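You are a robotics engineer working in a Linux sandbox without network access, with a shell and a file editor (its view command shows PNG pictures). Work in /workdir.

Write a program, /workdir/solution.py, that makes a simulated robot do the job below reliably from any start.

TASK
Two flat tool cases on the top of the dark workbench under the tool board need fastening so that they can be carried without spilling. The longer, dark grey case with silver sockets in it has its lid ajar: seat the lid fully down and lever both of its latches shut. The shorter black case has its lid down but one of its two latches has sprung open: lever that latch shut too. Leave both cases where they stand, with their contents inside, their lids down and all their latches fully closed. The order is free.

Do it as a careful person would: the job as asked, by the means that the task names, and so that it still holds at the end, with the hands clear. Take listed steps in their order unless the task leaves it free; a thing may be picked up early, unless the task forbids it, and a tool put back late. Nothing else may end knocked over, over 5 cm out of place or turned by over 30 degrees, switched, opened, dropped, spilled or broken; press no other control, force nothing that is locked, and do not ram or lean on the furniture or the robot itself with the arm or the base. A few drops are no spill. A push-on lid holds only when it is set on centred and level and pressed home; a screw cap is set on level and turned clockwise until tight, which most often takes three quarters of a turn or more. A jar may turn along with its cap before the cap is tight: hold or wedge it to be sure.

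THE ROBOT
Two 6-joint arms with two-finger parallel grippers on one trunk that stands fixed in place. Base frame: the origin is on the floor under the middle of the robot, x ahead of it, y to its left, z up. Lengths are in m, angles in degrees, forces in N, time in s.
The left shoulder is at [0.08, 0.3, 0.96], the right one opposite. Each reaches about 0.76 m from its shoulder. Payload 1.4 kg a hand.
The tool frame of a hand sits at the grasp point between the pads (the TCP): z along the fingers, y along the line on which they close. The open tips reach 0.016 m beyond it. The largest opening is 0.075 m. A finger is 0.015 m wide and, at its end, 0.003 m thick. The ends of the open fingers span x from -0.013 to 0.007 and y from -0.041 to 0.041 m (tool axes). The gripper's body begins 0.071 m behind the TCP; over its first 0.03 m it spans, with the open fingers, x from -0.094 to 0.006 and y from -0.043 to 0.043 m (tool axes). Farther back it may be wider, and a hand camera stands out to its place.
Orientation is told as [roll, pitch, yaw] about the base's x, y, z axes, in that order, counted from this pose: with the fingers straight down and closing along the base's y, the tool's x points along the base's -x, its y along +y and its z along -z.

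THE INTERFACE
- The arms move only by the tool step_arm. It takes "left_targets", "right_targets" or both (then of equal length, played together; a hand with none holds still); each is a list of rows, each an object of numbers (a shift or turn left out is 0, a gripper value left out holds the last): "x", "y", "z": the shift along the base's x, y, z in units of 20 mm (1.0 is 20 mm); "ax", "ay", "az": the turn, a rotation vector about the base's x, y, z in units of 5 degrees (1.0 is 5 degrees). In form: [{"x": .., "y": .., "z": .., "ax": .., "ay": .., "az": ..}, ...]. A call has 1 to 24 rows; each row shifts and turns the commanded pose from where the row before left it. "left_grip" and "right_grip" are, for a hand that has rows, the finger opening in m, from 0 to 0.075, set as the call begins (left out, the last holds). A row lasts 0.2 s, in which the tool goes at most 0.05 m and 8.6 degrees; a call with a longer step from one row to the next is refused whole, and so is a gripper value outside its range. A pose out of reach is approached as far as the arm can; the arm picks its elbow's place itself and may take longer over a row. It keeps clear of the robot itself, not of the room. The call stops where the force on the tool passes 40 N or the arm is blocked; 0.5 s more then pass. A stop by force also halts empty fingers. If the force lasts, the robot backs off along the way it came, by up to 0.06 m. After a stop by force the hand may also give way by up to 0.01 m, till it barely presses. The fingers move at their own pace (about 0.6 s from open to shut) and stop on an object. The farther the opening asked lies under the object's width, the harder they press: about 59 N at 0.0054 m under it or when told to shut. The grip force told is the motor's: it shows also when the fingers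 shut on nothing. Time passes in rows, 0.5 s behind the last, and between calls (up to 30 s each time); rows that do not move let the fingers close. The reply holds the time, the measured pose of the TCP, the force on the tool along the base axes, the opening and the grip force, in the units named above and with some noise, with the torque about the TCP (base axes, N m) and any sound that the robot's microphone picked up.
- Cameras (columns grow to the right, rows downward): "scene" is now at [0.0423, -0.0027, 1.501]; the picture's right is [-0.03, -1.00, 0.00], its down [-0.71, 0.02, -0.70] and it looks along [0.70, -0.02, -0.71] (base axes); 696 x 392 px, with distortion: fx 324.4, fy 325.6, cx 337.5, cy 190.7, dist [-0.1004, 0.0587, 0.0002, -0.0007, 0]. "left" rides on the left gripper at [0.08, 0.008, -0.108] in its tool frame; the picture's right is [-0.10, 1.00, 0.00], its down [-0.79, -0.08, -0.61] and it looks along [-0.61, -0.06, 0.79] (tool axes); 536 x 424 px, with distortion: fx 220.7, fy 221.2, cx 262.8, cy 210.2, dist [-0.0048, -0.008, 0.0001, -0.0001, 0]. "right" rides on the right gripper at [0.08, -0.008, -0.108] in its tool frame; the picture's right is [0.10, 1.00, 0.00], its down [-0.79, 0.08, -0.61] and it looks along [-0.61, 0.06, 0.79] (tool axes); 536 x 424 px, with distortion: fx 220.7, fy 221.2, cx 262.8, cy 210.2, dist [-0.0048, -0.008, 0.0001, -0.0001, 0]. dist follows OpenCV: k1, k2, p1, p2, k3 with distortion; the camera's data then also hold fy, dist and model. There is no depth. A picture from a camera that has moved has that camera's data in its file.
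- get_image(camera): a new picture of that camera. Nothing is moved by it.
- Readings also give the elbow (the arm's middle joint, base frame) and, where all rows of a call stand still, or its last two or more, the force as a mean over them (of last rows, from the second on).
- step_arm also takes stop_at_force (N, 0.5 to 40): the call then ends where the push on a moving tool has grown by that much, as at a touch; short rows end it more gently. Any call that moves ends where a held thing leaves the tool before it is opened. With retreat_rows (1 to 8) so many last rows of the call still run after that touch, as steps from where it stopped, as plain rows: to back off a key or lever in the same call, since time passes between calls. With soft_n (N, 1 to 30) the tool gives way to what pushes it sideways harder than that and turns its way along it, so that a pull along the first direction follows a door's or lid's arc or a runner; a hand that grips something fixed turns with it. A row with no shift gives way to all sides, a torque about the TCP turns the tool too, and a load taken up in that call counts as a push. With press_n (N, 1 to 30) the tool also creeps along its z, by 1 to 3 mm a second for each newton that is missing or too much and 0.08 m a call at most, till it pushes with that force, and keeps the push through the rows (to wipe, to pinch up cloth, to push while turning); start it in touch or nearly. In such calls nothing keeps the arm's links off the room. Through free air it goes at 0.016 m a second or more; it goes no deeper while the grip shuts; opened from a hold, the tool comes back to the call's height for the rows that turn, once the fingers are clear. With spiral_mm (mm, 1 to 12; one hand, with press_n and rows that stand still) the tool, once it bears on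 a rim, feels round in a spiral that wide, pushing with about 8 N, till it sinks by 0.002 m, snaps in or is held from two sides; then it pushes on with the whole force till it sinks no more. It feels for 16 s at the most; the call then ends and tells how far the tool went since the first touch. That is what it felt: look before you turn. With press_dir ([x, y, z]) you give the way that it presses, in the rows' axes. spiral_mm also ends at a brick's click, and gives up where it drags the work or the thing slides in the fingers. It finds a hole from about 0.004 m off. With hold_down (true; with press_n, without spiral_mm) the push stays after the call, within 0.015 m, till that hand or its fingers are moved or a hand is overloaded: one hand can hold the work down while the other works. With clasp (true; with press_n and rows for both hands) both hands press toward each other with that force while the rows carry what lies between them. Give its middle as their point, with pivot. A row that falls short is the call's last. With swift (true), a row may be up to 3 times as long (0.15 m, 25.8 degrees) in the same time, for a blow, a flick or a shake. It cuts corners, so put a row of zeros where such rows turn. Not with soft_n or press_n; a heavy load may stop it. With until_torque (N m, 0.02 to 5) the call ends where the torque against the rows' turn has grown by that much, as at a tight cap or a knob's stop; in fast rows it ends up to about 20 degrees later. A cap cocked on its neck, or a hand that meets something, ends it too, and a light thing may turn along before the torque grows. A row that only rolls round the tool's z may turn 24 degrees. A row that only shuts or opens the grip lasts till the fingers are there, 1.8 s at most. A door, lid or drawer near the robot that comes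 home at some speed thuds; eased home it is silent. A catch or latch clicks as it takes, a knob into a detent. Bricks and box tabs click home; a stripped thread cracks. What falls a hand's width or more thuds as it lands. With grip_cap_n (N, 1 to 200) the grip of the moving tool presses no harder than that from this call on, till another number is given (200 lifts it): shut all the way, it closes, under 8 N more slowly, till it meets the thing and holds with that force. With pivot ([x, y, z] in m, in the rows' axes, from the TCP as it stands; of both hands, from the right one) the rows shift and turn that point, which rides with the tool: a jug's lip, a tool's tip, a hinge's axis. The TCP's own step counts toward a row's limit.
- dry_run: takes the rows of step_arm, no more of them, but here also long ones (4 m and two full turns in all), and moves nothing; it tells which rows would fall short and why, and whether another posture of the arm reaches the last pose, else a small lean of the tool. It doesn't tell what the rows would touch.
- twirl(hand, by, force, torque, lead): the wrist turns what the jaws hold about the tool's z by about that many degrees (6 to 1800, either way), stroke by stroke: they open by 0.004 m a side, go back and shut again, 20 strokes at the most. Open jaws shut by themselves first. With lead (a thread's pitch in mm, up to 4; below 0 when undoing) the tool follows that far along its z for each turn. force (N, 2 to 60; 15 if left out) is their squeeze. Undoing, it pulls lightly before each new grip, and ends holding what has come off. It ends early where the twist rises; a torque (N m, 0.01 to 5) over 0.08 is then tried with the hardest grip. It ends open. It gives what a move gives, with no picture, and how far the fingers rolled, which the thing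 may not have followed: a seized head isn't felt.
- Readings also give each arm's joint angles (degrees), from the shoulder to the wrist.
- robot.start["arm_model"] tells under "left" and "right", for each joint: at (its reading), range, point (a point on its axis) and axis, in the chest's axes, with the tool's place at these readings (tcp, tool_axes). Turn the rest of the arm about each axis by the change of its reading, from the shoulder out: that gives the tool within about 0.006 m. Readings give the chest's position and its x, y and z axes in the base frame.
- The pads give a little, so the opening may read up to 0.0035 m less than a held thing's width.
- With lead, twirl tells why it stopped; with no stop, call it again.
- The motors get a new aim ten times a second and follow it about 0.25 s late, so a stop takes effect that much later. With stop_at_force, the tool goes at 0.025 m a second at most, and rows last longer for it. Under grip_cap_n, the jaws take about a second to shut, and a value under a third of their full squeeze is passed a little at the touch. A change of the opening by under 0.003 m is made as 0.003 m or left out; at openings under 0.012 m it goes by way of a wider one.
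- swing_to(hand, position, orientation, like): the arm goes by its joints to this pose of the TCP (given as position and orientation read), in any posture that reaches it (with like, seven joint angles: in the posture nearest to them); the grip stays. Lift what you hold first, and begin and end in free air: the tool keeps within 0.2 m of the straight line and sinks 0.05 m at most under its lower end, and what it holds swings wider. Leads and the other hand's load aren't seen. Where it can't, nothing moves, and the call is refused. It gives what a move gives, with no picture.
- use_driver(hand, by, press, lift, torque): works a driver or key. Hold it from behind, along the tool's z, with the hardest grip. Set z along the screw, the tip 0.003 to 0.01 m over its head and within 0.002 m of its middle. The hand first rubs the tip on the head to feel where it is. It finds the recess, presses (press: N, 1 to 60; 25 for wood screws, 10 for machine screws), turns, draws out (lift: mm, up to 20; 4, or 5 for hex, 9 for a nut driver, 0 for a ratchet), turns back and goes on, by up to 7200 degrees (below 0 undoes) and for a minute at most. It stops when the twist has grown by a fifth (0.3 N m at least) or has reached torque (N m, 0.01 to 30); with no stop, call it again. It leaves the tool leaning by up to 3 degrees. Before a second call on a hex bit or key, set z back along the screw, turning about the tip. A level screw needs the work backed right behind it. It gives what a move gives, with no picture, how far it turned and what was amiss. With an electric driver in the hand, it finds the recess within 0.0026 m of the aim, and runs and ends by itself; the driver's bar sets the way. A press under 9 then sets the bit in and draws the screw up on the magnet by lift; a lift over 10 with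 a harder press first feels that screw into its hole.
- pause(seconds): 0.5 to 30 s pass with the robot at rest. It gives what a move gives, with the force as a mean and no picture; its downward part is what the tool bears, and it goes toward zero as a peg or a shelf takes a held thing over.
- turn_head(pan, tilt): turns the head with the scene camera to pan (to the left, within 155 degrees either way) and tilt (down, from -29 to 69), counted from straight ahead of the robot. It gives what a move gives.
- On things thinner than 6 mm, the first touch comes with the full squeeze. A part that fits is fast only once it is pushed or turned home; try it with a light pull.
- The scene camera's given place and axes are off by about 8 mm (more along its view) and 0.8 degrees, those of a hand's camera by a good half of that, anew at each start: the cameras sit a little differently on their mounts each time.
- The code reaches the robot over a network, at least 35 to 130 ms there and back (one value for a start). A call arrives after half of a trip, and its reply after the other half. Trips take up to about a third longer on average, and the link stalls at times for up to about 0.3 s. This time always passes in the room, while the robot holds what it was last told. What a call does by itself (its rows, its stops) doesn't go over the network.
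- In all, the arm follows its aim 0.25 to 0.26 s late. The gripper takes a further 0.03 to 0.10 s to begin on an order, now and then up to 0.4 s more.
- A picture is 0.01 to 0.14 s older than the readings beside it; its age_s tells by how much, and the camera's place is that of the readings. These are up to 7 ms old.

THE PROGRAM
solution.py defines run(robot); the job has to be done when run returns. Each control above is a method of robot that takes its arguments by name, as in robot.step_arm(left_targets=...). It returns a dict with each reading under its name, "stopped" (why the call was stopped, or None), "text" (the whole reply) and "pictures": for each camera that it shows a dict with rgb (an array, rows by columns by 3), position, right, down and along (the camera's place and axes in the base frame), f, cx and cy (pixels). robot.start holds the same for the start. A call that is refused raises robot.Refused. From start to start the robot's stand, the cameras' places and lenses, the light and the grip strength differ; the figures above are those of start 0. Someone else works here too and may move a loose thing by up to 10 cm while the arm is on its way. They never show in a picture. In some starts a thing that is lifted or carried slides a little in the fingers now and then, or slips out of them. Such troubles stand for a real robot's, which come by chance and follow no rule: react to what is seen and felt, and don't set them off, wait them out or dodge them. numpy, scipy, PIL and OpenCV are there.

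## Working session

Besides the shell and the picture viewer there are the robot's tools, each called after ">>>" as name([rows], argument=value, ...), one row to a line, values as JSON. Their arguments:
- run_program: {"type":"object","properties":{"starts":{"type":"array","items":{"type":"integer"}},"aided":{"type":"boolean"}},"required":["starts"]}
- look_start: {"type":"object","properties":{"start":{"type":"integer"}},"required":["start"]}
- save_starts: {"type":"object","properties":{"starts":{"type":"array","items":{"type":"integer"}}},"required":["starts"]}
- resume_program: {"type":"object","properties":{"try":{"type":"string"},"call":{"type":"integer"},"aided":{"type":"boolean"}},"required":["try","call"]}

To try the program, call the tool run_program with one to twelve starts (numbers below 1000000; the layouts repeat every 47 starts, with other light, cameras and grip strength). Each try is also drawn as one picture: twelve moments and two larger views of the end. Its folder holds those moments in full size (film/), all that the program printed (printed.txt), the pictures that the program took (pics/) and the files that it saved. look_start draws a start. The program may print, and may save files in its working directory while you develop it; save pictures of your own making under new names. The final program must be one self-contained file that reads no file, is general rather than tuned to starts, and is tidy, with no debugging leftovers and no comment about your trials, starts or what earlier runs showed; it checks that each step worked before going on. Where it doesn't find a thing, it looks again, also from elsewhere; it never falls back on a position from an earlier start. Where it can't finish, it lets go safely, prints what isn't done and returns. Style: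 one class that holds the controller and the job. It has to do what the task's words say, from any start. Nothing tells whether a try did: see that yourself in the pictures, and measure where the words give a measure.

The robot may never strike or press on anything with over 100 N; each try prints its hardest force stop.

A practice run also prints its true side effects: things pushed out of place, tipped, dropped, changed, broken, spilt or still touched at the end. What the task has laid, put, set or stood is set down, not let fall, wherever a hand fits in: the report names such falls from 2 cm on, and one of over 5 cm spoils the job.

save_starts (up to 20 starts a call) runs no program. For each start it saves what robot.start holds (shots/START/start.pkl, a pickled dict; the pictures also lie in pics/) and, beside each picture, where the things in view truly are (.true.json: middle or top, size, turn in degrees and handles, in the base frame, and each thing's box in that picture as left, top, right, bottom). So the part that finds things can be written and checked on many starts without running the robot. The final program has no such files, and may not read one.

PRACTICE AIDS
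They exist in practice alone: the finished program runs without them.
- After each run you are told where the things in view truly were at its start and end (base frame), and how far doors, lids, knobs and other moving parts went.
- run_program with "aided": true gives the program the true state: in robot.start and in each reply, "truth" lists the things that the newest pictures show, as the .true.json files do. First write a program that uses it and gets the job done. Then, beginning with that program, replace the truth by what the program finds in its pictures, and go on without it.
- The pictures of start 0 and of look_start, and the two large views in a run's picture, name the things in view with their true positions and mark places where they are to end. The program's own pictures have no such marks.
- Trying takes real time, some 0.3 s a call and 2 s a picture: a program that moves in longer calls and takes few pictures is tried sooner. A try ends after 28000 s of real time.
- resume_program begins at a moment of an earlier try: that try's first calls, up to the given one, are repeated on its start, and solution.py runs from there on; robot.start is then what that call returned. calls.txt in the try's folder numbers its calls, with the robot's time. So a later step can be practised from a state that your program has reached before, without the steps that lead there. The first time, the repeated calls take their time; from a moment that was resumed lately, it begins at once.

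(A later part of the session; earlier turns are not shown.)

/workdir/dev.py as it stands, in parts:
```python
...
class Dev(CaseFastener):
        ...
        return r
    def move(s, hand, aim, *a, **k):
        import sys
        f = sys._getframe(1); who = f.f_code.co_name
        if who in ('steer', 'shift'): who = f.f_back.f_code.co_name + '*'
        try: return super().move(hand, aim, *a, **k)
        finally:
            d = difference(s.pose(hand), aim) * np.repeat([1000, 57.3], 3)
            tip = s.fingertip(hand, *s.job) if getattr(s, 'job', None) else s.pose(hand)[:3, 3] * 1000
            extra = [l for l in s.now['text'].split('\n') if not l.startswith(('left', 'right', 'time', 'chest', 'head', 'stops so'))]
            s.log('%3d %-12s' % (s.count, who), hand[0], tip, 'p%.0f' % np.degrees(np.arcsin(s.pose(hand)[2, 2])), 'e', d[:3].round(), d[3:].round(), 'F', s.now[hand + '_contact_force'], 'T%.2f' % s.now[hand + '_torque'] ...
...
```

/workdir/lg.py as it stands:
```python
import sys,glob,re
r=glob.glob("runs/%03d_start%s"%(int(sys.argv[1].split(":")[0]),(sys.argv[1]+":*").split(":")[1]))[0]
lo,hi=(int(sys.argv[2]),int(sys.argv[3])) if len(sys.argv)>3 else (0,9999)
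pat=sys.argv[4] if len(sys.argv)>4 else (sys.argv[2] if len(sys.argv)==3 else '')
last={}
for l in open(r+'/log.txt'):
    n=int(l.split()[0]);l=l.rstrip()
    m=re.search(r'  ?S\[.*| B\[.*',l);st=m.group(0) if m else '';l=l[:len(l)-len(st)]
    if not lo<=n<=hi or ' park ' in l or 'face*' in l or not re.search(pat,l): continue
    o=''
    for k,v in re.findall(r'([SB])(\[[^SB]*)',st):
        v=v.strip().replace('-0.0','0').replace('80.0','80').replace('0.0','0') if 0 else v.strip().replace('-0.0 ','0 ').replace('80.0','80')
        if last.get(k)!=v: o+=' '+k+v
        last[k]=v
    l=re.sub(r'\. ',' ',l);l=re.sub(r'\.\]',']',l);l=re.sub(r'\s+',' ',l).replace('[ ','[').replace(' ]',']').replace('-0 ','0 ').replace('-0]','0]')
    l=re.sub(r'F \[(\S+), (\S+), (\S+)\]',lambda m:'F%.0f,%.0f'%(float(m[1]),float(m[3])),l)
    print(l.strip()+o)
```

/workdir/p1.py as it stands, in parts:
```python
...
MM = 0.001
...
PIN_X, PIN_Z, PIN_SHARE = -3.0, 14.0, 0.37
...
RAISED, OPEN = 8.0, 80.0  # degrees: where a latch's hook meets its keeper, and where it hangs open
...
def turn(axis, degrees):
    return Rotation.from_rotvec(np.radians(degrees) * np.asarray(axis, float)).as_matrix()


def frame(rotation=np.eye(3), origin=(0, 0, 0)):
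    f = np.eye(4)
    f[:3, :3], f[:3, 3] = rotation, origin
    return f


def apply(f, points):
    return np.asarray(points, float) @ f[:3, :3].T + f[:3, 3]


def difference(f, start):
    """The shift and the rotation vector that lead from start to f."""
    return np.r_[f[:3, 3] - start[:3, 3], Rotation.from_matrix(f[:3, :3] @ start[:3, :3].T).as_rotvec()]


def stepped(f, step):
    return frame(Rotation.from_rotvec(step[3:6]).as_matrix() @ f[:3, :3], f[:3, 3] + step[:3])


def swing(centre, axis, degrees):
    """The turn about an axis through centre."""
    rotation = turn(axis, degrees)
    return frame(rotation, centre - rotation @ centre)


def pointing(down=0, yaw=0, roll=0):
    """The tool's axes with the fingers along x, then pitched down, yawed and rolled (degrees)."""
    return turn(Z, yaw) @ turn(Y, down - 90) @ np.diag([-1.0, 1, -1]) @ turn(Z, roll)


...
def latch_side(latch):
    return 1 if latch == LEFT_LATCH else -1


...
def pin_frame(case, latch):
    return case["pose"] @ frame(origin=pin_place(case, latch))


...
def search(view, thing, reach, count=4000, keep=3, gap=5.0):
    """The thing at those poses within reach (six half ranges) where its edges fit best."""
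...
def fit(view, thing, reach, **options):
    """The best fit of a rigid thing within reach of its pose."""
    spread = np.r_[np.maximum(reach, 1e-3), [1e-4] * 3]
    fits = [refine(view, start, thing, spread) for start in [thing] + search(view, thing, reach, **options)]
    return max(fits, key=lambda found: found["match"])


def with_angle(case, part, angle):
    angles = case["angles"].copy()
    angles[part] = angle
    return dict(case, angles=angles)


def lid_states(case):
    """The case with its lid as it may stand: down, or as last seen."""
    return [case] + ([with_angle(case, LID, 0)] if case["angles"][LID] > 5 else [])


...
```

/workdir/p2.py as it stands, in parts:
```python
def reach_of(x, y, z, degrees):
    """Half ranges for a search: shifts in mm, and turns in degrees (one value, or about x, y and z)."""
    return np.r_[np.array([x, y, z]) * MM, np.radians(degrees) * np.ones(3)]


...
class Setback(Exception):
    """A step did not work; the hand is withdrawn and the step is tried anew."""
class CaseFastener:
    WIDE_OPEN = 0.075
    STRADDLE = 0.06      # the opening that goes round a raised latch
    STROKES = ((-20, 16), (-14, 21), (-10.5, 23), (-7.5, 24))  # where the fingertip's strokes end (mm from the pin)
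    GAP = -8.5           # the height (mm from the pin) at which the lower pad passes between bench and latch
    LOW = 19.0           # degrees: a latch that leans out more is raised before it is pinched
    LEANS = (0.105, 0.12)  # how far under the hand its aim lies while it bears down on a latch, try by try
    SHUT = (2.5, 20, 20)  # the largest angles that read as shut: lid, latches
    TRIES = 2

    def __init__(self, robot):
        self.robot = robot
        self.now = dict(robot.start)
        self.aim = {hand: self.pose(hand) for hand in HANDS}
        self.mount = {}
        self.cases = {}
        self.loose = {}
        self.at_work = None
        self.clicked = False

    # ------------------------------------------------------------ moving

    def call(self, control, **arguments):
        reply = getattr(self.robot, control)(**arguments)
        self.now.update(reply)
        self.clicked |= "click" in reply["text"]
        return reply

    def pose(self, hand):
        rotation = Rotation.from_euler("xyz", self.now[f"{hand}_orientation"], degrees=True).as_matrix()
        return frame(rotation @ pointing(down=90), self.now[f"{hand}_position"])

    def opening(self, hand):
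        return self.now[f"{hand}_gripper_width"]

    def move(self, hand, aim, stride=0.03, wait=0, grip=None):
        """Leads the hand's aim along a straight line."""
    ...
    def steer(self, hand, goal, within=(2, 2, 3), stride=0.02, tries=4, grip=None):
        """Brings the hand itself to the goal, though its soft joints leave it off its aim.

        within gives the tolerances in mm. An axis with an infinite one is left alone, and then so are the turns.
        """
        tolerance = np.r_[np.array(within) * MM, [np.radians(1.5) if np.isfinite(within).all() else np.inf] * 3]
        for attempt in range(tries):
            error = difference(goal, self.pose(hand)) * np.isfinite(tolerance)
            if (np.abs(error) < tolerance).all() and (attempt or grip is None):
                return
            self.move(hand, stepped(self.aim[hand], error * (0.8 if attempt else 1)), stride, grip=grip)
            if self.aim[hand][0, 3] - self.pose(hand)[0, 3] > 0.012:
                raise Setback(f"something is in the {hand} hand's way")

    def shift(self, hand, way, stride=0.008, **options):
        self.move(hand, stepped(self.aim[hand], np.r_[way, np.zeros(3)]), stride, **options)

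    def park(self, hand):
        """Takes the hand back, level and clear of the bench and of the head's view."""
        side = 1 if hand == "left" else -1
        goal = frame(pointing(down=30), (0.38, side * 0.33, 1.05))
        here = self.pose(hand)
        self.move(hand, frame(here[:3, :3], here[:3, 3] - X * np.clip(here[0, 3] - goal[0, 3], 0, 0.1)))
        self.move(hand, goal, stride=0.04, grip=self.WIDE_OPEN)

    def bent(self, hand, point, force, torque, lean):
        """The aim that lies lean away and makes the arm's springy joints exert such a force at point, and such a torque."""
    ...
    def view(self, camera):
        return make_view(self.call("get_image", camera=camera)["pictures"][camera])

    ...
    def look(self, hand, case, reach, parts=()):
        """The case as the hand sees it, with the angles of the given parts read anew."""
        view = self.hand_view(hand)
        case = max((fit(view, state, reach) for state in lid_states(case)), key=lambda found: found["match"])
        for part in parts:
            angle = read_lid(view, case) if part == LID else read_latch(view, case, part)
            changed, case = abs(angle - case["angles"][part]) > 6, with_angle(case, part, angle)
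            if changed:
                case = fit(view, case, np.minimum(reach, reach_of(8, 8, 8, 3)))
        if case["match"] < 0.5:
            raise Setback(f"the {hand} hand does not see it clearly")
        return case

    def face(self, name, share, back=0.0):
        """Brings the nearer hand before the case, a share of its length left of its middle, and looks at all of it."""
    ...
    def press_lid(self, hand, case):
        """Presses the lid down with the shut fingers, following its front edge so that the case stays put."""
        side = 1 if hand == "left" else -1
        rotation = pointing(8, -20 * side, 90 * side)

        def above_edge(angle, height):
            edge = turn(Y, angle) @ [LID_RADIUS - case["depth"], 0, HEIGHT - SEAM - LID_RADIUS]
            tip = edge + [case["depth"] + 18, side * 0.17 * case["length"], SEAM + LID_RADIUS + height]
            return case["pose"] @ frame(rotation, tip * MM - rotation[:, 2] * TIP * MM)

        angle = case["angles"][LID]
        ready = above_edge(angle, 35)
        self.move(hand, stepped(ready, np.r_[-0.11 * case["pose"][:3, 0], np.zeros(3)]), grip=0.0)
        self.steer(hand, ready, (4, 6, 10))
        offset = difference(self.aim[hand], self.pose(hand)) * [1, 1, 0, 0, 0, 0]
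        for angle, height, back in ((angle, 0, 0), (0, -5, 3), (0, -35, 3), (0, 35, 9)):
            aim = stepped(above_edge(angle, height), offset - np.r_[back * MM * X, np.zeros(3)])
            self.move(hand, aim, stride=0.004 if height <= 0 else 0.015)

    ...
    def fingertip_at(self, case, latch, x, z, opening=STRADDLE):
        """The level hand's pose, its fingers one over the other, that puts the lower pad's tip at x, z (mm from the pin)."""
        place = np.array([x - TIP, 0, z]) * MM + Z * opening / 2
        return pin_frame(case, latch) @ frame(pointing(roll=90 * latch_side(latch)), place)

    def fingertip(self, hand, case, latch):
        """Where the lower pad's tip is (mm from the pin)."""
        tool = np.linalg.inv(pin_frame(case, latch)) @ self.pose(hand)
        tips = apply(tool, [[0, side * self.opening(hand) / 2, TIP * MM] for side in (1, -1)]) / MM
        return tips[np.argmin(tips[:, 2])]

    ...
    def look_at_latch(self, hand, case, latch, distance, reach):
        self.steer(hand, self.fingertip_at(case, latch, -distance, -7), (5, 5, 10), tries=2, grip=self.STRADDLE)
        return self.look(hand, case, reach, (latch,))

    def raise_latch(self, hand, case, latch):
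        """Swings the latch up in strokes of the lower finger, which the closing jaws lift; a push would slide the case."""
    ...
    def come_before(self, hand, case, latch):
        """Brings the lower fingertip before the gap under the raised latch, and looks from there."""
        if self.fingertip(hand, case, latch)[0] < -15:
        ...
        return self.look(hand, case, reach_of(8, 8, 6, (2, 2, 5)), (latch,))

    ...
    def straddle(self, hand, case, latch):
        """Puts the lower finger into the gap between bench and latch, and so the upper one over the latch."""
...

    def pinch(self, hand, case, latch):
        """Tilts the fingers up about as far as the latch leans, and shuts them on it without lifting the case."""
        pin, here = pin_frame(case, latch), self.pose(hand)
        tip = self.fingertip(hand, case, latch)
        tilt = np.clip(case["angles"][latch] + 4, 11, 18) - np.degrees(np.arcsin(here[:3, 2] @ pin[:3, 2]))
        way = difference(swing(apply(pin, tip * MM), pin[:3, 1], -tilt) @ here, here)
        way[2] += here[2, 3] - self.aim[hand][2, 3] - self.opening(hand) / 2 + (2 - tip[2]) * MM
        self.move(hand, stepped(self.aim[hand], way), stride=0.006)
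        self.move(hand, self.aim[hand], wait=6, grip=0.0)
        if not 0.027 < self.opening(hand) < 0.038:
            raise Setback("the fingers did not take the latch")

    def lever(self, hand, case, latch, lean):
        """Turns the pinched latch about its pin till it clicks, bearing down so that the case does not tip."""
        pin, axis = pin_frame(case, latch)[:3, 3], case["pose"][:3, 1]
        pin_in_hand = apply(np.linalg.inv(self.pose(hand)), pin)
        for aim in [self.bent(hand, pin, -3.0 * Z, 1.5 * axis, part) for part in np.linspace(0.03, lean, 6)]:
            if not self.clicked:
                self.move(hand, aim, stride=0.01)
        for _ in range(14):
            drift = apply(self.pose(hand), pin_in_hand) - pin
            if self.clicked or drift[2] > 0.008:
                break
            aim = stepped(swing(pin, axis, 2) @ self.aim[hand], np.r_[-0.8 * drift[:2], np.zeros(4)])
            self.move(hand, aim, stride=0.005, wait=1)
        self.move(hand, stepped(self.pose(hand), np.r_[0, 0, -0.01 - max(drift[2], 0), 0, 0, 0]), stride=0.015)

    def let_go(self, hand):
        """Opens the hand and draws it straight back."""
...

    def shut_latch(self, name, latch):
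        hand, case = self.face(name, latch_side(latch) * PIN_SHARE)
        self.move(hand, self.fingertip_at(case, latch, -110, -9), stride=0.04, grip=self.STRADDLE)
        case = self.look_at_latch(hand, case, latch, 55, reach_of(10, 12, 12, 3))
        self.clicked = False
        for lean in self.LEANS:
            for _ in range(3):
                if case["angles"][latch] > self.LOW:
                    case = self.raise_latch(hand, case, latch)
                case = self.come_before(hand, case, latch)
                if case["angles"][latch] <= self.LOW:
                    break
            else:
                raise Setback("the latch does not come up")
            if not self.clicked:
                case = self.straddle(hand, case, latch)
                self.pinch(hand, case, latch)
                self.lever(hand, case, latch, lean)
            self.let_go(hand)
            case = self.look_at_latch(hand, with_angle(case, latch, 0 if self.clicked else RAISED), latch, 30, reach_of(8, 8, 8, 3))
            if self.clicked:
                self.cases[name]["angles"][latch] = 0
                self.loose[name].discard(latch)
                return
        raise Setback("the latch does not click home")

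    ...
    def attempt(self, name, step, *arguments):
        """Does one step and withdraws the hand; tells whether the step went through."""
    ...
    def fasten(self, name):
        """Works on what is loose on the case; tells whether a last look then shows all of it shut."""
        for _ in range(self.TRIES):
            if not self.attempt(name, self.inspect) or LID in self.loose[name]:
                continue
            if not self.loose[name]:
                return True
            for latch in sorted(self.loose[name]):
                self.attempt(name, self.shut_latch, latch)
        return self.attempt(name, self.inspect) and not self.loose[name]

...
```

```bash
cd /workdir && python - <<'E'
import re
s=open('p2.py').read()
def sub(a,b):
    global s
    assert s.count(a)==1,a
    s=s.replace(a,b)
def method(name,new):
    global s
    a=s.index('    def %s('%name); m=re.search(r'\n    (def |# ---)|\n\n\ndef ',s[a+10:]); b=a+10+m.start()
    s=s[:a]+new.rstrip('\n')+'\n'+s[b:] if new else s[:a]+s[b+1:]
method('move','''    def move(self, hand, *aims, stride=0.03, wait=0, grip=None, pressing=False):
        """Leads the hand's aim along straight lines. A hand that is pressing may end up blocked, which unloads it."""
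        rows = []
        for start, aim in zip((self.aim[hand],) + aims, aims):
            way = difference(aim, start)
            count = int(max(np.linalg.norm(way[:3]) / stride, np.linalg.norm(way[3:]) / np.radians(7))) + 1
            step = way / count / np.repeat([0.02, np.radians(5)], 3)
            rows += [dict(zip(("x", "y", "z", "ax", "ay", "az"), map(float, step)))] * count
        rows += [{"x": 0.0}] * wait
        for first in range(0, len(rows), 24):
            arguments = {f"{hand}_targets": rows[first:first + 24]}
            if grip is not None:
                arguments[f"{hand}_grip"] = grip
            reply = self.call("step_arm", **arguments)
            if reply["stopped"] or "out of reach" in reply["text"]:
                self.aim[hand] = self.pose(hand)
                if reply["stopped"] and not (pressing and "blocked" in reply["stopped"]):
                    raise Setback(f"the {hand} arm was stopped: {reply['stopped']}")
                return
        self.aim[hand] = aims[-1]
''')
sub("error * (0.8 if attempt else 1)), stride, grip=grip)","error * (0.8 if attempt else 1)), stride=stride, grip=grip)")
sub("np.r_[way, np.zeros(3)]), stride, **options)","np.r_[way, np.zeros(3)]), stride=stride, **options)")
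method('park','''    def park(self, hand):
        """Takes the hand back, clear of the bench and of the head's view."""
        side = 1 if hand == "left" else -1
        goal = frame(pointing(down=30), (0.38, side * 0.33, 1.05))
        here = self.pose(hand)
        dip = max(np.degrees(np.arcsin(here[2, 2])) + 8, 0)
        self.move(hand, frame(turn(Y, dip) @ here[:3, :3], here[:3, 3] - X * np.clip(here[0, 3] - goal[0, 3], 0, 0.08)))
        self.move(hand, goal, stride=0.04, grip=self.WIDE_OPEN)
''')
sub("stride=0.004 if height <= 0 else 0.015)","stride=0.004 if height <= 0 else 0.015, pressing=True)")
sub("fit(view, state, reach) for state in lid_states(case)","fit(view, state, reach, count=14000, keep=6) for state in lid_states(case)")
sub('if case["match"] < 0.5:','if case["match"] < (0.42 if reach[0] < 0.01 else 0.52):')
method('pinch','''    def pinch(self, hand, case, latch):
        """Tilts the fingers up about as far as the latch leans, and shuts them on it without lifting the case."""
        pin, here = pin_frame(case, latch), self.pose(hand)
        tip = self.fingertip(hand, case, latch)
        tilt = self.NOSE_UP - np.degrees(np.arcsin(here[:3, 2] @ pin[:3, 2]))
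        way = difference(swing(apply(pin, tip * MM), pin[:3, 1], -tilt) @ here, here)
        way[2] += here[2, 3] - self.aim[hand][2, 3] - self.opening(hand) / 2 + (2 - tip[2]) * MM
        self.move(hand, stepped(self.aim[hand], way), stride=0.006)
        self.move(hand, self.aim[hand], wait=1, grip=0.044)
        for _ in range(3):
            short = 3.5 - self.fingertip(hand, case, latch)[0]
            if short > 0.7:
                self.shift(hand, pin[:3, 0] * min(short + 0.5, 4) * MM)
        self.move(hand, self.aim[hand], wait=4, grip=0.0)
        if not 0.027 < self.opening(hand) < 0.038:
            raise Setback("the fingers did not take the latch")
''')
method('lever','''    def lever(self, hand, case, latch, lean):
        """Turns the pinched latch about its pin till it clicks, bearing down so that the case does not tip."""
        pin, axis = pin_frame(case, latch)[:3, 3], case["pose"][:3, 1]
        pin_in_hand = apply(np.linalg.inv(self.pose(hand)), pin)
        for twist in (self.NOSE_UP - 3,) + (2.5,) * 8:
            drift = apply(self.pose(hand), pin_in_hand) - pin
            if self.clicked or drift[2] > 0.006:
                break
            aim = self.aim[hand]
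            if self.pose(hand)[2, 3] - aim[2, 3] < lean / 2:
                aim, twist = self.bent(hand, pin + drift, -3.0 * Z, 1.5 * axis, lean), max(twist, 7)
            turned = [stepped(swing(apply(aim, pin_in_hand), axis, part * twist) @ aim, np.r_[-0.8 * part * drift[:2], np.zeros(4)])
                      for part in np.linspace(0, 1, int(twist / 1.5) + 2)]
            self.move(hand, *turned, stride=0.015, pressing=True)
        self.move(hand, stepped(self.pose(hand), np.r_[0, 0, -0.01 - max(drift[2], 0), 0, 0, 0]), stride=0.015)
''')
sub("    GAP = -8.5 ","    NOSE_UP = 13.0       # degrees by which the fingers point up as they pinch the latch\n    GAP = -8.5 ")
open('p2.py','w').write(s)
d=open('dev.py').read()
d=d.replace("def move(s, hand, aim, *a, **k):","def move(s, hand, *aims, **k):").replace("super().move(hand, aim, *a, **k)","super().move(hand, *aims, **k)").replace("d = difference(s.pose(hand), aim)","aim = aims[-1]; d = difference(s.pose(hand), aim)")
d=d.replace("if not l.startswith(('left', 'right', 'time', 'chest', 'head', 'stops so'))]","if not l.startswith(('left_', 'right_', 'left joints', 'right joints', 'time', 'chest', 'head', 'stops so'))]\n            extra = ['BLOCKED' if 'blocked' in l else l[:70] for l in extra]\n            _pk.dump(dict(n=s.count, who=who, hand=hand, aim=aim, pose=s.pose(hand), now={a: b for a, b in s.now.items() if a not in ('pictures', 'truth', 'text')}), open('moves.pkl', 'ab'))")
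open('dev.py','w').write(d)
E
grep -n "self.move(" p2.py | grep -v "stride=\|grip=" ; cat p1.py p2.py dev.py > solution.py && python -c "import ast;ast.parse(open('solution.py').read())"
```

```text
94:        self.move(hand, frame(turn(Y, dip) @ here[:3, :3], here[:3, 3] - X * np.clip(here[0, 3] - goal[0, 3], 0, 0.08)))
```

>>> run_program(starts=[1,2], aided=true)

```text
start 1: the program ran to its end; ended at 301 s after 189 calls; force stops 1, the hardest at 41 N; side effects: none; picture: runs/035_start1/film.png
truly, at the start (base frame, m): bit case left latch middle [0.614, -0.08, 1.087], turned to 80.0 degrees (shut 0.0, open 80.0); socket set case lid middle [0.696, 0.1, 1.136], turned to 29.7 degrees (shut 0.0, open 105.0); socket set case left latch middle [0.62, 0.196, 1.087], turned to 80.0 degrees (shut 0.0, open 80.0); socket set case right latch middle [0.62, 0.004, 1.087], turned to 80.0 degrees (shut 0.0, open 80.0); bit case right latch middle [0.626, -0.22, 1.105], turned to 0.0 degrees (shut 0.0, open 80.0); quarter-inch socket middle [0.664, 0.205, 1.092], turned -90.0 degrees; quarter-inch socket middle [0.664, 0.175, 1.092], turned -90.0 degrees; quarter-inch socket middle [0.664, 0.145, 1.092], turned -90.0 degrees; bit case middle [0.672, -0.15, 1.091], turned -90.0 degrees; quarter-inch socket middle [0.664, 0.115, 1.092], turned -90.0 degrees; bit case lid middle [0.673, -0.15, 1.116], turned to -0.0 degrees (shut 0.0, open 105.0); quarter-inch socket middle [0.664, 0.085, 1.092], turned -90.0 degrees; socket set case middle [0.682, 0.1, 1.089], turned -90.0 degrees; quarter-inch socket middle [0.664, 0.055, 1.092], turned -90.0 degrees; glove tub middle [0.75, 0.257, 0.665], turned -90.0 degrees
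truly, at the end (base frame, m): bit case left latch middle [0.645, -0.075, 1.105], turned to 0.0 degrees (shut 0.0, open 80.0); socket set case lid middle [0.717, 0.091, 1.115], turned to -0.0 degrees (shut 0.0, open 105.0); socket set case left latch middle [0.681, 0.194, 1.106], turned to 0.0 degrees (shut 0.0, open 80.0); socket set case right latch middle [0.65, 0.004, 1.106], turned to 0.0 degrees (shut 0.0, open 80.0); bit case right latch middle [0.639, -0.215, 1.105], turned to 0.0 degrees (shut 0.0, open 80.0); bit case middle [0.687, -0.147, 1.091], turned -93.0 degrees; bit case lid middle [0.688, -0.147, 1.117], turned to -0.0 degrees (shut 0.0, open 105.0); socket set case middle [0.714, 0.092, 1.089], turned -99.0 degrees; patch kit case right latch middle [0.768, 0.465, 1.1], turned to 0.0 degrees (shut 0.0, open 80.0); patch kit case left latch middle [0.758, 0.539, 1.1], turned to 0.0 degrees (shut 0.0, open 80.0); bench mat middle [0.81, -0.393, 1.076], turned -89.0 degrees
truly, parts that move: bit case left latch turns from 0 (shut) to 80 (open) degrees: 80 at the start, -0 to 80 on the way, 0 at the end; socket set case lid turns from 0 (shut) to 105 (open) degrees: 29.7 at the start, -0 to 29.7 on the way, -0 at the end; socket set case left latch turns from 0 (shut) to 80 (open) degrees: 80 at the start, 0 to 80 on the way, 0 at the end; socket set case right latch turns from 0 (shut) to 80 (open) degrees: 80 at the start, -0 to 80 on the way, 0 at the end; bit case right latch turns from 0 (shut) to 80 (open) degrees: 0 at the start, 0 to 0 on the way, 0 at the end; bit case lid turns from 0 (shut) to 105 (open) degrees: -0 at the start, -0 to -0 on the way, -0 at the end; patch kit case right latch turns from 0 (shut) to 80 (open) degrees: 0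 at the start, 0 to 0 on the way, 0 at the end; patch kit case left latch turns from 0 (shut) to 80 (open) degrees: 0 at the start, 0 to 0 on the way, 0 at the end
socket case: the left arm was stopped: stopped in row 12 (left hand): the held thing left the tool; the commanded pose is now the measured one
socket case: the left arm was stopped: stopped in row 6 (left hand): the force on the tool passed its limit at 41 N (the readings are from after the stop); the commanded pose is now the measured one
Not done: the socket case is not seen to be fastened (left latch).

start 2: the program ran to its end; ended at 284 s after 186 calls; force stops 0; side effects: none; picture: runs/035_start2/film.png
truly, at the start (base frame, m): bit case left latch middle [0.664, -0.13, 1.087], turned to 80.0 degrees (shut 0.0, open 80.0); socket set case lid middle [0.746, 0.05, 1.136], turned to 29.7 degrees (shut 0.0, open 105.0); socket set case left latch middle [0.67, 0.146, 1.087], turned to 80.0 degrees (shut 0.0, open 80.0); socket set case right latch middle [0.67, -0.046, 1.087], turned to 80.0 degrees (shut 0.0, open 80.0); bit case right latch middle [0.676, -0.27, 1.105], turned to 0.0 degrees (shut 0.0, open 80.0); bit case middle [0.722, -0.2, 1.091], turned -90.0 degrees; quarter-inch socket middle [0.714, 0.155, 1.092], turned -90.0 degrees; bit case lid middle [0.723, -0.2, 1.116], turned to -0.0 degrees (shut 0.0, open 105.0); quarter-inch socket middle [0.714, 0.125, 1.092], turned -90.0 degrees; quarter-inch socket middle [0.714, 0.095, 1.092], turned -90.0 degrees; quarter-inch socket middle [0.714, 0.065, 1.092], turned -90.0 degrees
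truly, at the end (base frame, m): bit case left latch middle [0.697, -0.124, 1.105], turned to 0.0 degrees (shut 0.0, open 80.0); socket set case lid middle [0.761, 0.048, 1.115], turned to -0.0 degrees (shut 0.0, open 105.0); socket set case left latch middle [0.711, 0.146, 1.106], turned to 0.0 degrees (shut 0.0, open 80.0); socket set case right latch middle [0.706, -0.047, 1.106], turned to 0.0 degrees (shut 0.0, open 80.0); bit case right latch middle [0.688, -0.264, 1.105], turned to 0.0 degrees (shut 0.0, open 80.0); bit case middle [0.738, -0.197, 1.091], turned -94.0 degrees; bit case lid middle [0.739, -0.197, 1.117], turned to -0.0 degrees (shut 0.0, open 105.0); patch kit case right latch middle [0.818, 0.415, 1.1], turned to 0.0 degrees (shut 0.0, open 80.0)
truly, parts that move: bit case left latch turns from 0 (shut) to 80 (open) degrees: 80 at the start, -0 to 80 on the way, 0 at the end; socket set case lid turns from 0 (shut) to 105 (open) degrees: 29.7 at the start, -0 to 29.7 on the way, -0 at the end; socket set case left latch turns from 0 (shut) to 80 (open) degrees: 80 at the start, 0 to 80 on the way, 0 at the end; socket set case right latch turns from 0 (shut) to 80 (open) degrees: 80 at the start, 0 to 80 on the way, 0 at the end; bit case right latch turns from 0 (shut) to 80 (open) degrees: 0 at the start, 0 to 0 on the way, 0 at the end; bit case lid turns from 0 (shut) to 105 (open) degrees: -0 at the start, -0 to -0 on the way, -0 at the end; patch kit case right latch turns from 0 (shut) to 80 (open) degrees: 0 at the start, 0 to 0 on the way, 0 at the end; patch kit case lid turns from 0 (shut) to 105 (open) degrees: -0 at the start, -0 to -0 on the way, -0 at the end
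```

```bash
cd /workdir && cp p2.py p2_v35.py; for s in 1 2; do python lg.py 35:$s 0 300 'LOOK (str|come)|pinch|lever|attempt' | cut -c1-150; echo; done
```

```text
46 LOOK come_before match 0.56 moved [4.5 -1 3.3 -0.6 -0.8 -0.2] angles [0.2 9.3 80] tip [-9 0.1 -7.7] S[0 13.1 80]7 2 t0 B[0 80 0.0]0 0 t2
51 LOOK straddle match 0.57 moved [0.8 -0.5 0.6 0 0.1 0.2] angles [0.2 9.3 80] tip [1 0 -8]
52 pinch l [3.5 -1.1 -5.5] p13 e [0 -3 20] [-1 -3 0] F1,4 T0.10 w56.7
53 pinch l [1.3 -0.6 -6.6] p12 e [0 -2 13] [-1 -2 0] F-2,2 T0.08 w43.4 S[0 13.1 80]6 2 t0
54 pinch* l [1.6 -0.3 -6.6] p12 e [-3 -2 13] [-1 -2 0] F-4,1 T-0.01 w43.4
55 pinch* l [3.2 -0.4 -6] p12 e [-4 -2 13] [-1 -2 0] F-7,2 T0.06 w43.4
56 pinch l [2.9 -0.3 -3.7] p12 e [-3 -2 10] [-1 -2 0] F-5,1 T-0.11 w31.6 S[0 18.1 80]9 3 t0
57 lever l [11.5 -2.9 -2.4] p2 e [9 -5 102] [-5 -19 0] F1,1 T-0.11 w31.6 BLOCKED S[0 7.8 80]21 15 t0
58 lever l [10.2 -2.4 -1.4] p-5 e [16 -5 101] [-5 -19 1] F-0,0 T0.18 w31.6 BLOCKED S[0 1.1 80]21 16 t0
59 lever l [9 -1.9 -6.3] p-15 e [18 -5 80] [-3 -15 0] F-2,0 T-0.11 w0.0 heard: click stopped in row 12 (left hand): the held thing left the tool; the 
60 attempt l [8.7 -2.5 -10] p-16 e [0 -1 -3] [0 1 0] F-1,-0 T-0.06 w0.0
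86 LOOK come_before match 0.63 moved [2.3 -2.1 2.9 0.4 -0.1 0.6] angles [0.1 9.2 17.7] tip [-10.6 3 -8.1] S[0 0.0 14.9]41 13 t0
91 LOOK straddle match 0.61 moved [0.7 -1 -0.9 -0.2 0.3 0] angles [0.1 9.2 17.7] tip [-0.2 0.1 -7.8]
92 pinch r [0.9 0.9 -2.5] p12 e [-4 -1 23] [2 -2 0] F1,4 T0.07 w57.0
93 pinch r [-0.2 0.1 -3.2] p11 e [-3 -2 17] [2 -1 0] F-2,3 T0.07 w44.0 S[0 0.0 14.9]40 12 t0
94 pinch* r [0.7 0.9 -3.2] p11 e [-6 0 17] [2 -2 0] F-11,2 T0.08 w44.0
95 pinch* r [2 2.1 -2] p12 e [-8 1 18] [2 -2 0] F-8,2 T0.11 w43.7
96 pinch* r [2.7 2.7 -1.8] p12 e [-9 2 18] [2 -2 0] F-14,1 T0.15 w43.7
97 pinch r [2.9 2.5 -1.1] p12 e [-8 2 13] [2 -2 -1] F-8,2 T0.01 w31.9 S[0 0.0 17.3]41 13 t1
98 lever r [0.4 0.3 -1.2] p0 e [-4 6 100] [11 -15 0] F0,-0 T-0.23 w31.6 BLOCKED S[0 0.0 6.7]44 15 t1
99 lever r [1.5 1.6 -9.2] p-8 e [3 3 94] [13 -16 -3] F5,1 T-0.38 w31.6 heard: click BLOCKED S[0 0.0 -0.0]50 18 t0
100 lever r [0.7 2 -1.1] p-6 e [-1 0 18] [1 -2 0] F8,3 T0.02 w31.6 S[0 0.0 0.0]48 17 t0
121 attempt l [-52.7 -0.5 -11.7] p-6 e [0 0 0] [0 0 0] F-1,2 T0.18 w60.1 S[0 0.0 0.0]48 18 t0
159 LOOK come_before match 0.62 moved [4.6 0.1 3.1 -0.7 -1.4 -1.1] angles [0.4 11.9 -1.4] tip [-12.3 0.5 -10.4] B[0 16.0 0.0]4 -1 t2
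168 LOOK straddle match 0.62 moved [-0.4 -1.2 0.4 0.3 0.5 -0.1] angles [0.4 11.9 -1.4] tip [1.3 1 -9]
169 pinch r [2.7 1.2 -8.5] p16 e [0 -1 15] [0 -3 -1] F1,5 T0.10 w53.0
170 pinch r [2.3 1.1 -8.1] p15 e [1 -1 11] [0 -3 -1] F1,2 T-0.07 w44.0
171 pinch* r [2.6 1 -8.6] p15 e [-1 -1 11] [0 -3 -1] F-3,1 T0.08 w44.0
172 pinch* r [2.7 1 -8.6] p15 e [-2 -1 11] [0 -3 -1] F-6,2 T0.15 w44.0
173 pinch* r [3.3 1.3 -8.2] p15 e [-3 -1 11] [0 -3 -1] F-8,3 T0.02 w44.0
174 pinch r [2.6 0.9 -3.1] p15 e [-2 -1 11] [-1 -3 -1] F-5,0 T-0.09 w31.6 B[0 16.1 0.0]5 1 t3
175 lever r [12.1 3.5 -0.5] p7 e [4 4 104] [7 -18 -1] F-0,1 T-0.13 w31.6 BLOCKED B[0 9.2 0.0]17 12 t1
176 lever r [11.5 2.5 -0.9] p0 e [11 4 100] [6 -16 0] F-1,0 T-0.11 w31.3 BLOCKED B[0 2.5 0.0]18 13 t1
177 lever r [12.1 1.7 4.1] p-6 e [19 5 105] [7 -18 -2] F2,2 T-0.26 w31.3 heard: click BLOCKED B[0 0 0.0]20 15 t3
178 lever r [12.5 1.7 1.7] p-5 e [0 0 15] [0 -1 0] F-2,3 T-0.02 w31.3 B[0 0 0.0]20 14 t2

45 LOOK come_before match 0.61 moved [3.9 1.2 3.9 -0.1 0.5 -1] angles [0.3 20.9 80] tip [-11.2 -1.5 -11.6] S[0 16.4 80]7 2 t0 B[0 80 0.0]0 0 t2
62 LOOK come_before match 0.61 moved [3.1 0.6 0.2 -0.3 -0.7 -0.8] angles [0.3 10.8 80] tip [-9 -0.5 -6.5] S[0 8.6 80]11 3 t0
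67 LOOK straddle match 0.61 moved [0 -0.4 0.4 0.1 0.4 -0.1] angles [0.3 10.8 80] tip [1.1 -0.8 -8.1]
68 pinch l [3.4 -1.7 -4.6] p12 e [-4 -3 24] [-1 -3 -1] F0,5 T0.15 w64.0
69 pinch l [0.6 -0.1 -6.1] p10 e [-4 -2 14] [-1 -2 -1] F-3,2 T0.09 w43.7 S[0 8.6 80]8 2 t0
70 pinch* l [2.8 -0.6 -5.1] p10 e [-5 -2 15] [-1 -2 0] F-8,1 T0.04 w43.7
71 pinch l [2.6 -0.5 -4.2] p10 e [-4 -2 10] [0 -1 0] F-5,1 T0.05 w31.6 S[0 17.5 80]13 5 t0
72 lever l [7.6 -2.9 -2.3] p-1 e [6 -4 103] [-6 -17 1] F2,2 T-0.17 w31.6 BLOCKED S[0 7.2 80]22 13 t0
73 lever l [6.9 -2.5 -1.5] p-7 e [14 -4 101] [-6 -18 1] F0,0 T0.14 w31.6 heard: click BLOCKED S[0 0.5 80]23 15 t0
74 lever l [6.6 -2.3 -2.1] p-6 e [-1 0 12] [0 -1 0] F4,4 T0.19 w31.6 S[0 0.5 80]23 14 t1
102 LOOK come_before match 0.57 moved [4.2 -0.3 1.9 0.2 -0.7 0.5] angles [-0.3 -5.6 17.6] tip [-10.8 0.2 -9.1] S[0 0.0 17.4]24 18 t0
109 LOOK straddle match 0.58 moved [1.4 0.3 -0.1 0.1 0 -0.3] angles [-0.3 -5.6 17.6] tip [1.7 1 -6.2]
110 pinch r [0.9 1.8 -2.5] p14 e [-6 4 28] [2 -3 0] F-2,4 T0.13 w66.4 S[0 0.0 15.0]23 16 t1
111 pinch r [-0.2 1.6 -2.8] p13 e [-4 4 17] [1 -3 0] F-2,2 T0.08 w44.0 S[0 0.0 15.0]23 14 t1
112 pinch* r [0.3 1.6 -3.1] p13 e [-8 5 17] [1 -3 0] F-11,2 T0.17 w44.0
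113 pinch* r [1.8 1.8 -2.6] p13 e [-10 5 18] [2 -3 -1] F-14,1 T0.19 w44.0 S[0 0.0 15.0]23 15 t1
114 pinch* r [3.3 2.2 -1.8] p13 e [-11 6 18] [2 -3 -1] F-14,0 T0.20 w44.0 S[0 0.0 15.0]23 16 t1
115 pinch r [3.9 1.8 -1.1] p12 e [-9 5 13] [1 -2 -1] F-11,1 T0.11 w31.9 S[0 0.0 20.1]24 19 t2
116 lever r [4.7 1.6 -0.1] p2 e [-4 3 103] [9 -16 -1] F1,0 T-0.29 w32.1 BLOCKED S[0 0.0 9.9]27 23 t2
117 lever r [2.9 1.1 -1.5] p-6 e [2 1 101] [10 -15 -2] F2,0 T-0.20 w31.9 heard: click BLOCKED S[0 0.0 0.6]29 24 t0
118 lever r [2.7 1.8 -1.9] p-5 e [-1 1 10] [0 -1 0] F8,3 T0.22 w31.9 S[0 0.0 0.6]28 24 t1
156 LOOK come_before match 0.59 moved [3.3 3.9 2.1 -0.9 -1.3 -2.8] angles [0.4 11.6 -2.7] tip [-12.3 -4.9 -10.2] S[0 0.0 0.0]28 24 t0 B[0 16.5 0.0]7 -
164 LOOK straddle match 0.62 moved [-0.8 1 0.3 0.2 0.5 -0.1] angles [0.4 11.6 -2.7] tip [2.3 -1.4 -8.1]
165 pinch r [3 -0.7 -5.7] p17 e [-3 0 18] [0 -4 0] F3,3 T0.07 w53.2 B[0 16.5 0.0]8 -2 t3
166 pinch r [2.3 -1.4 -5.1] p17 e [-2 0 15] [0 -3 0] F0,3 T-0.04 w44.3
167 pinch* r [2.6 -2 -6.7] p17 e [-3 -1 13] [0 -3 -1] F-6,3 T0.12 w44.3
168 pinch* r [2.7 -2.1 -6.8] p17 e [-5 -1 13] [0 -3 -1] F-7,2 T0.10 w44.3
169 pinch* r [3.1 -1.6 -6.5] p17 e [-6 0 13] [0 -3 -1] F-9,2 T0.11 w44.3
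170 pinch r [2.4 -1.3 -3.5] p17 e [-5 1 10] [-1 -3 -1] F-4,1 T-0.04 w31.6 B[0 19.2 0.0]10 0 t3
171 lever r [11 0.5 -2.1] p8 e [1 2 102] [5 -19 -1] F1,0 T-0.11 w31.3 BLOCKED B[0 10.4 0.0]20 11 t3
172 lever r [11.7 0.2 0.6] p2 e [9 2 104] [4 -17 0] F0,1 T-0.18 w31.6 BLOCKED B[0 7.7 0.0]21 13 t1
173 lever r [12.1 -0.2 -0.1] p-5 e [16 2 100] [4 -17 -1] F2,1 T-0.05 w31.6 heard: click BLOCKED B[0 0 0.0]23 14 t2
174 lever r [11.3 -0.3 -1.9] p-4 e [-1 0 12] [0 -1 0] F-1,2 T0.05 w31.6 B[0 0 0.0]22 13 t1
```

```bash
cd /workdir && cat > kfit.py <<'E'
import pickle,glob,sys,numpy as np
exec(open('p1.py').read())
np.set_printoptions(precision=2,suppress=True,linewidth=200)
def load(f):
    o=[];h=open(f,'rb')
    while True:
        try:o.append(pickle.load(h))
        except EOFError:return o
M=pickle.load(open('shots/1/start.pkl','rb'))['arm_model']
def fk(hand,q):
    m=M[hand];link=frame(origin=(0,0,.9597));J=[]
    for at,c,a,ang in zip(m['at'],m['point'],m['axis'],q):
        J.append((apply(link,c),link[:3,:3]@a));link=link@swing(np.array(c),a,ang-at)
    T=link@frame(np.array(m['tool_axes']).T,m['tcp'])
    return T,np.array([np.r_[np.cross(a,T[:3,3]-c),a] for c,a in J]).T
act=[0,1,3,4,5,6]
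def ik(hand,q,T):
    q=np.array(q,float)
    for _ in range(12):
        P,J=fk(hand,q);q[act]+=np.degrees(np.linalg.solve(J[:,act],difference(T,P)))
    return q
if __name__=='__main__':
  print(M['left'])
  for f in sorted(glob.glob(sys.argv[1]+'*/moves.pkl')):
    A=[];B=[]
    for d in load(f):
        h=d['hand'];n=d['now']
        if n['stopped']:continue
        q=np.array(n[h+'_joint angles']);P,J=fk(h,q)
        qa=ik(h,q,stepped(P,difference(d['aim'],d['pose'])))
        A.append(np.radians(qa-q)[act]);B.append(-(J.T@np.r_[n[h+'_contact_force'],n[h+'_torque']])[act])
    A=np.array(A);B=np.array(B);print(f,len(A))
    for j in range(6):
        k,c=np.polyfit(A[:,j],B[:,j],1);print(j,'K %.1f c %.2f res %.2f  sd dq %.2f max %.1f'%(k,c,np.std(B[:,j]-k*A[:,j]-c),np.degrees(A[:,j].std()),np.degrees(np.abs(A[:,j]).max())))
E
python kfit.py runs/035
```

```text
{'at': [0.26, 26.49, 0.0, 92.46, 62.02, 90.37, -0.31], 'range': [[-148.0, 173.0], [-88.0, 118.0], [0.0, 0.0], [2.0, 175.0], [-88.0, 88.0], [2.0, 178.0], [-118.0, 118.0]], 'point': [[0.06, 0.3, -0.0409], [0.08, 0.2999, 0.0], [0.08, 0.2999, 0.0], [0.1977, 0.2993, 0.2363], [0.4412, 0.2982, 0.1702], [0.4794, 0.2981, 0.0955], [0.4393, 0.2985, 0.0609]], 'axis': [[0.0, 0.0, -1.0], [0.0045, 1.0, 0.0], [0.0, 0.0, 0.0], [0.0045, 1.0, 0.0], [0.0045, 1.0, 0.0], [0.9998, -0.0045, -0.0169], [0.0169, -0.0065, 0.9998]], 'slides': [False, False, False, False, False, False, False], 'tcp': [0.3931, 0.2998, -0.0693], 'tool_axes': [[-0.9998, 0.01, 0.017], [0.0101, 0.9999, 0.0064], [-0.0169, 0.0065, -0.9998]]}
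runs/035_start1/moves.pkl 146
0 K 8.6 c 0.07 res 0.62  sd dq 0.40 max 1.8
1 K 41.8 c 0.47 res 0.80  sd dq 0.60 max 1.7
2 K 40.6 c 0.15 res 0.89  sd dq 0.87 max 3.1
3 K 3.7 c 0.05 res 0.57  sd dq 1.41 max 4.0
4 K 6.8 c -0.12 res 0.54  sd dq 0.96 max 2.8
5 K -0.8 c 0.01 res 0.10  sd dq 1.11 max 3.1
runs/035_start2/moves.pkl 148
0 K 3.2 c 0.07 res 0.57  sd dq 0.35 max 1.4
1 K 33.2 c 0.33 res 0.85  sd dq 0.65 max 1.3
2 K 61.8 c 0.70 res 0.82  sd dq 0.77 max 2.7
3 K 8.0 c -0.05 res 0.60  sd dq 1.19 max 4.6
4 K 18.8 c -0.14 res 0.52  sd dq 0.64 max 2.1
5 K 0.4 c 0.00 res 0.12  sd dq 0.73 max 2.2
```

```bash
cd /workdir && cat > ed.py <<'E'
import re
class Ed:
    def __init__(s,f='p2.py'): s.f=f;s.s=open(f).read()
    def sub(s,a,b):
        assert s.s.count(a)==1,(s.s.count(a),a)
        s.s=s.s.replace(a,b)
    def method(s,name,new):
        t=s.s;a=t.index('    def %s('%name); m=re.search(r'\n    (def |# ---)|\n\n\ndef ',t[a+10:]); b=a+10+m.start()
        s.s=t[:a]+new.rstrip('\n')+'\n'+t[b:] if new else t[:a]+t[b+1:]
    def save(s): open(s.f,'w').write(s.s)
E
python - <<'E'
from ed import *
e=Ed()
e.method('lever','''    def lever(self, hand, case, latch, lean):
        """Turns the pinched latch about its pin till it clicks, bearing down so that the case does not tip."""
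        pin, axis, taken = pin_frame(case, latch)[:3, 3], case["pose"][:3, 1], self.pose(hand)
        for goal in self.TWISTS:
            if self.clicked:
                break
            twist = max(goal - np.degrees(difference(self.pose(hand), taken)[3:] @ axis), 2)
            aim = self.bent(hand, pin, -3.0 * Z, 1.5 * axis, lean)
            centre = pin - Z * lean / 5  # the aim's wrist lies lower than the true one, and so must its pivot
            turned = [swing(centre, axis, part) @ aim for part in np.linspace(0, twist, int(twist / 1.5) + 2)]
            self.move(hand, *turned, stride=0.015, pressing=True)
        self.move(hand, stepped(self.pose(hand), np.r_[0, 0, -0.012, 0, 0, 0]), stride=0.015)
''')
e.sub("NOSE_UP = 13.0       # degrees by which the fingers point up as they pinch the latch\n","NOSE_UP = 10.0       # degrees by which the fingers point up as they pinch the latch\n    TWISTS = (15, 18.5, 22)  # degrees by which the hand then has turned, pull by pull\n")
e.sub("            if short > 0.7:\n","            if short > 0.7 and self.aim[hand][0, 3] - self.pose(hand)[0, 3] < 0.007:\n")
e.method('shut_latch','''    def shut_latch(self, name, latch):
        hand, case = self.face(name, latch_side(latch) * PIN_SHARE)
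        self.move(hand, self.fingertip_at(case, latch, -110, -9), stride=0.04, grip=self.STRADDLE)
        case = self.look_at_latch(hand, case, latch, 55, reach_of(10, 12, 12, 3))
        for lean in self.LEANS:
            for _ in range(3):
                if case["angles"][latch] > self.LOW:
                    case = self.raise_latch(hand, case, latch)
                case = self.come_before(hand, case, latch)
                if case["angles"][latch] <= self.LOW:
                    break
            else:
                raise Setback("the latch does not come up")
            if not self.clicked:
                case = self.straddle(hand, case, latch)
                self.pinch(hand, case, latch)
                self.lever(hand, case, latch, lean)
            self.let_go(hand)
            case = self.look_at_latch(hand, with_angle(case, latch, 0 if self.clicked else RAISED), latch, 30, reach_of(12, 8, 8, 4))
            if self.clicked:
                return
        raise Setback("the latch does not click home")
''')
e.sub('''                self.attempt(name, self.shut_latch, latch)
''','''                self.clicked = False
                self.attempt(name, self.shut_latch, latch)
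                if self.clicked:
                    self.cases[name]["angles"][latch] = 0
                    self.loose[name].discard(latch)
''')
e.sub("LOW = 19.0 ","LOW = 22.0 ")
e.save()
E
for s in 1 2; do python lg.py 35:$s 0 300 'LOOK (look_at|face)' | cut -c1-150; done; cat p1.py p2.py dev.py > solution.py
```

```text
9 LOOK face match 0.68 moved [6.7 7.4 -11.8 -0.6 2.1 1.6] angles [29.7 80 80] S[29.7 80 80]0 0 t0 B[0 80 0.0]0 0 t2
21 LOOK face match 0.65 moved [12.1 10.6 -16.4 -0.3 1.5 0.7] angles [0.1 80 80] S[0 80 80]3 1 t0
27 LOOK face match 0.67 moved [12.2 5.9 -17.4 -0.8 2.1 2] angles [0.2 80 80]
30 LOOK look_at_latch match 0.70 moved [3.1 1.9 3.9 0.3 0.7 -0.4] angles [0.2 80 80] tip [-61.7 -3.8 -14.8]
67 LOOK face match 0.71 moved [12.4 4.3 -12.7 -0.3 2.1 0.8] angles [0.1 9.2 80] S[0 0.0 79.4]40 10 t0
70 LOOK look_at_latch match 0.76 moved [5.9 -3 4.8 0 -0.1 0.6] angles [0.1 9.2 80] tip [-64.2 4.2 -15.1]
105 LOOK look_at_latch match 0.70 moved [5.1 3.1 -0.5 0.2 -0.6 -1.1] angles [0.1 9.2 -2.2] tip [-36.7 -1.8 -13] S[0 0.0 0.0]48 18 t0
110 LOOK face match 0.76 moved [12.7 7.7 -18.7 -0.6 2.6 1.7] angles [0.2 -2 -1.2]
116 LOOK face match 0.78 moved [17.3 9.1 -19.3 -2.6 2 -1.7] angles [0.2 6.3 -3.3]
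119 LOOK look_at_latch match 0.74 moved [5.8 3.1 3.4 0.2 0.6 0.1] angles [0.2 -4.2 -3.3] tip [-63 -3.9 -12.5]
128 LOOK face match 0.73 moved [10.2 6.2 -17.1 -1.3 1.7 0.7] angles [0.2 0 -1.3]
133 LOOK face match 0.67 moved [18.3 3.7 -19.2 0.1 0.1 2.2] angles [0.2 80 6.9]
139 LOOK face match 0.74 moved [21.2 1.4 -18.2 0.1 0.6 3.6] angles [0.4 80 -1.4]
142 LOOK look_at_latch match 0.69 moved [4.7 0.9 2.3 0.6 0.2 -0.5] angles [0.4 80 -1.4] tip [-61.9 -2.4 -9.8]
182 LOOK look_at_latch match 0.69 moved [11.8 6.5 -1.7 0.3 0.1 -0.4] angles [0.4 -2.7 -1.4] tip [-43.4 -7.6 -10.2] B[0 0.0 0.0]19 12 t3
187 LOOK face match 0.70 moved [21.5 3 -19.5 0 0.3 2.3] angles [0.2 5 8.6]
9 LOOK face match 0.69 moved [6 6 -22.1 -1.1 2.6 0.6] angles [29.8 80 80] S[29.7 80 80]0 0 t0 B[0 80 0.0]0 0 t2
20 LOOK face match 0.65 moved [9.8 7.1 -23.8 -1.3 2.6 0.6] angles [0.3 80 80] S[0 80 80]2 1 t0
26 LOOK face match 0.70 moved [9.9 4.7 -23.4 -1.7 3.2 1] angles [0.3 80 80]
29 LOOK look_at_latch match 0.72 moved [3.8 4.8 1.3 0 1.2 -0.1] angles [0.3 80 80] tip [-61.8 -5.7 -12.1]
79 LOOK look_at_latch match 0.72 moved [9.6 -3.6 -2.1 0.1 0.1 0.1] angles [0.3 -3.8 80] tip [-40.3 2.9 -12] S[0 0.0 80]23 14 t0
84 LOOK face match 0.65 moved [3.8 6.1 -11.5 1 0.4 0.6] angles [-0.3 -5.6 80]
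87 LOOK look_at_latch match 0.73 moved [0.3 -2.9 1.6 0.4 1.7 -1.1] angles [-0.3 -5.6 80] tip [-56.1 4.3 -11.8]
123 LOOK look_at_latch match 0.70 moved [2.2 2.3 0.3 -0.2 0.3 0.6] angles [-0.3 -5.6 0.6] tip [-36.7 -0.7 -20.8] S[0 0.0 0.0]28 24 t0
128 LOOK face match 0.72 moved [11.5 5.3 -24.9 -1.4 0.3 1.5] angles [0.1 -3.2 -4.3]
133 LOOK face match 0.71 moved [18.6 -0.1 -25.8 2 -1.6 1.3] angles [0.2 80 9.1]
138 LOOK face match 0.73 moved [11.8 2.5 -23.6 2.1 -0.7 0.1] angles [0.4 80 -2.7]
141 LOOK look_at_latch match 0.68 moved [7.3 0 1.3 0.7 0.3 -0.2] angles [0.4 80 -2.7] tip [-64.4 -1.2 -9.8]
179 LOOK look_at_latch match 0.70 moved [12 3.3 -0.8 0.3 0 0.3] angles [0.4 -5.1 -2.7] tip [-42.2 -4.2 -9.4] B[0 0.0 0.0]21 12 t3
184 LOOK face match 0.72 moved [12.1 4.1 -19.6 2.3 -0.8 1.2] angles [0.3 0.8 6.8]
```

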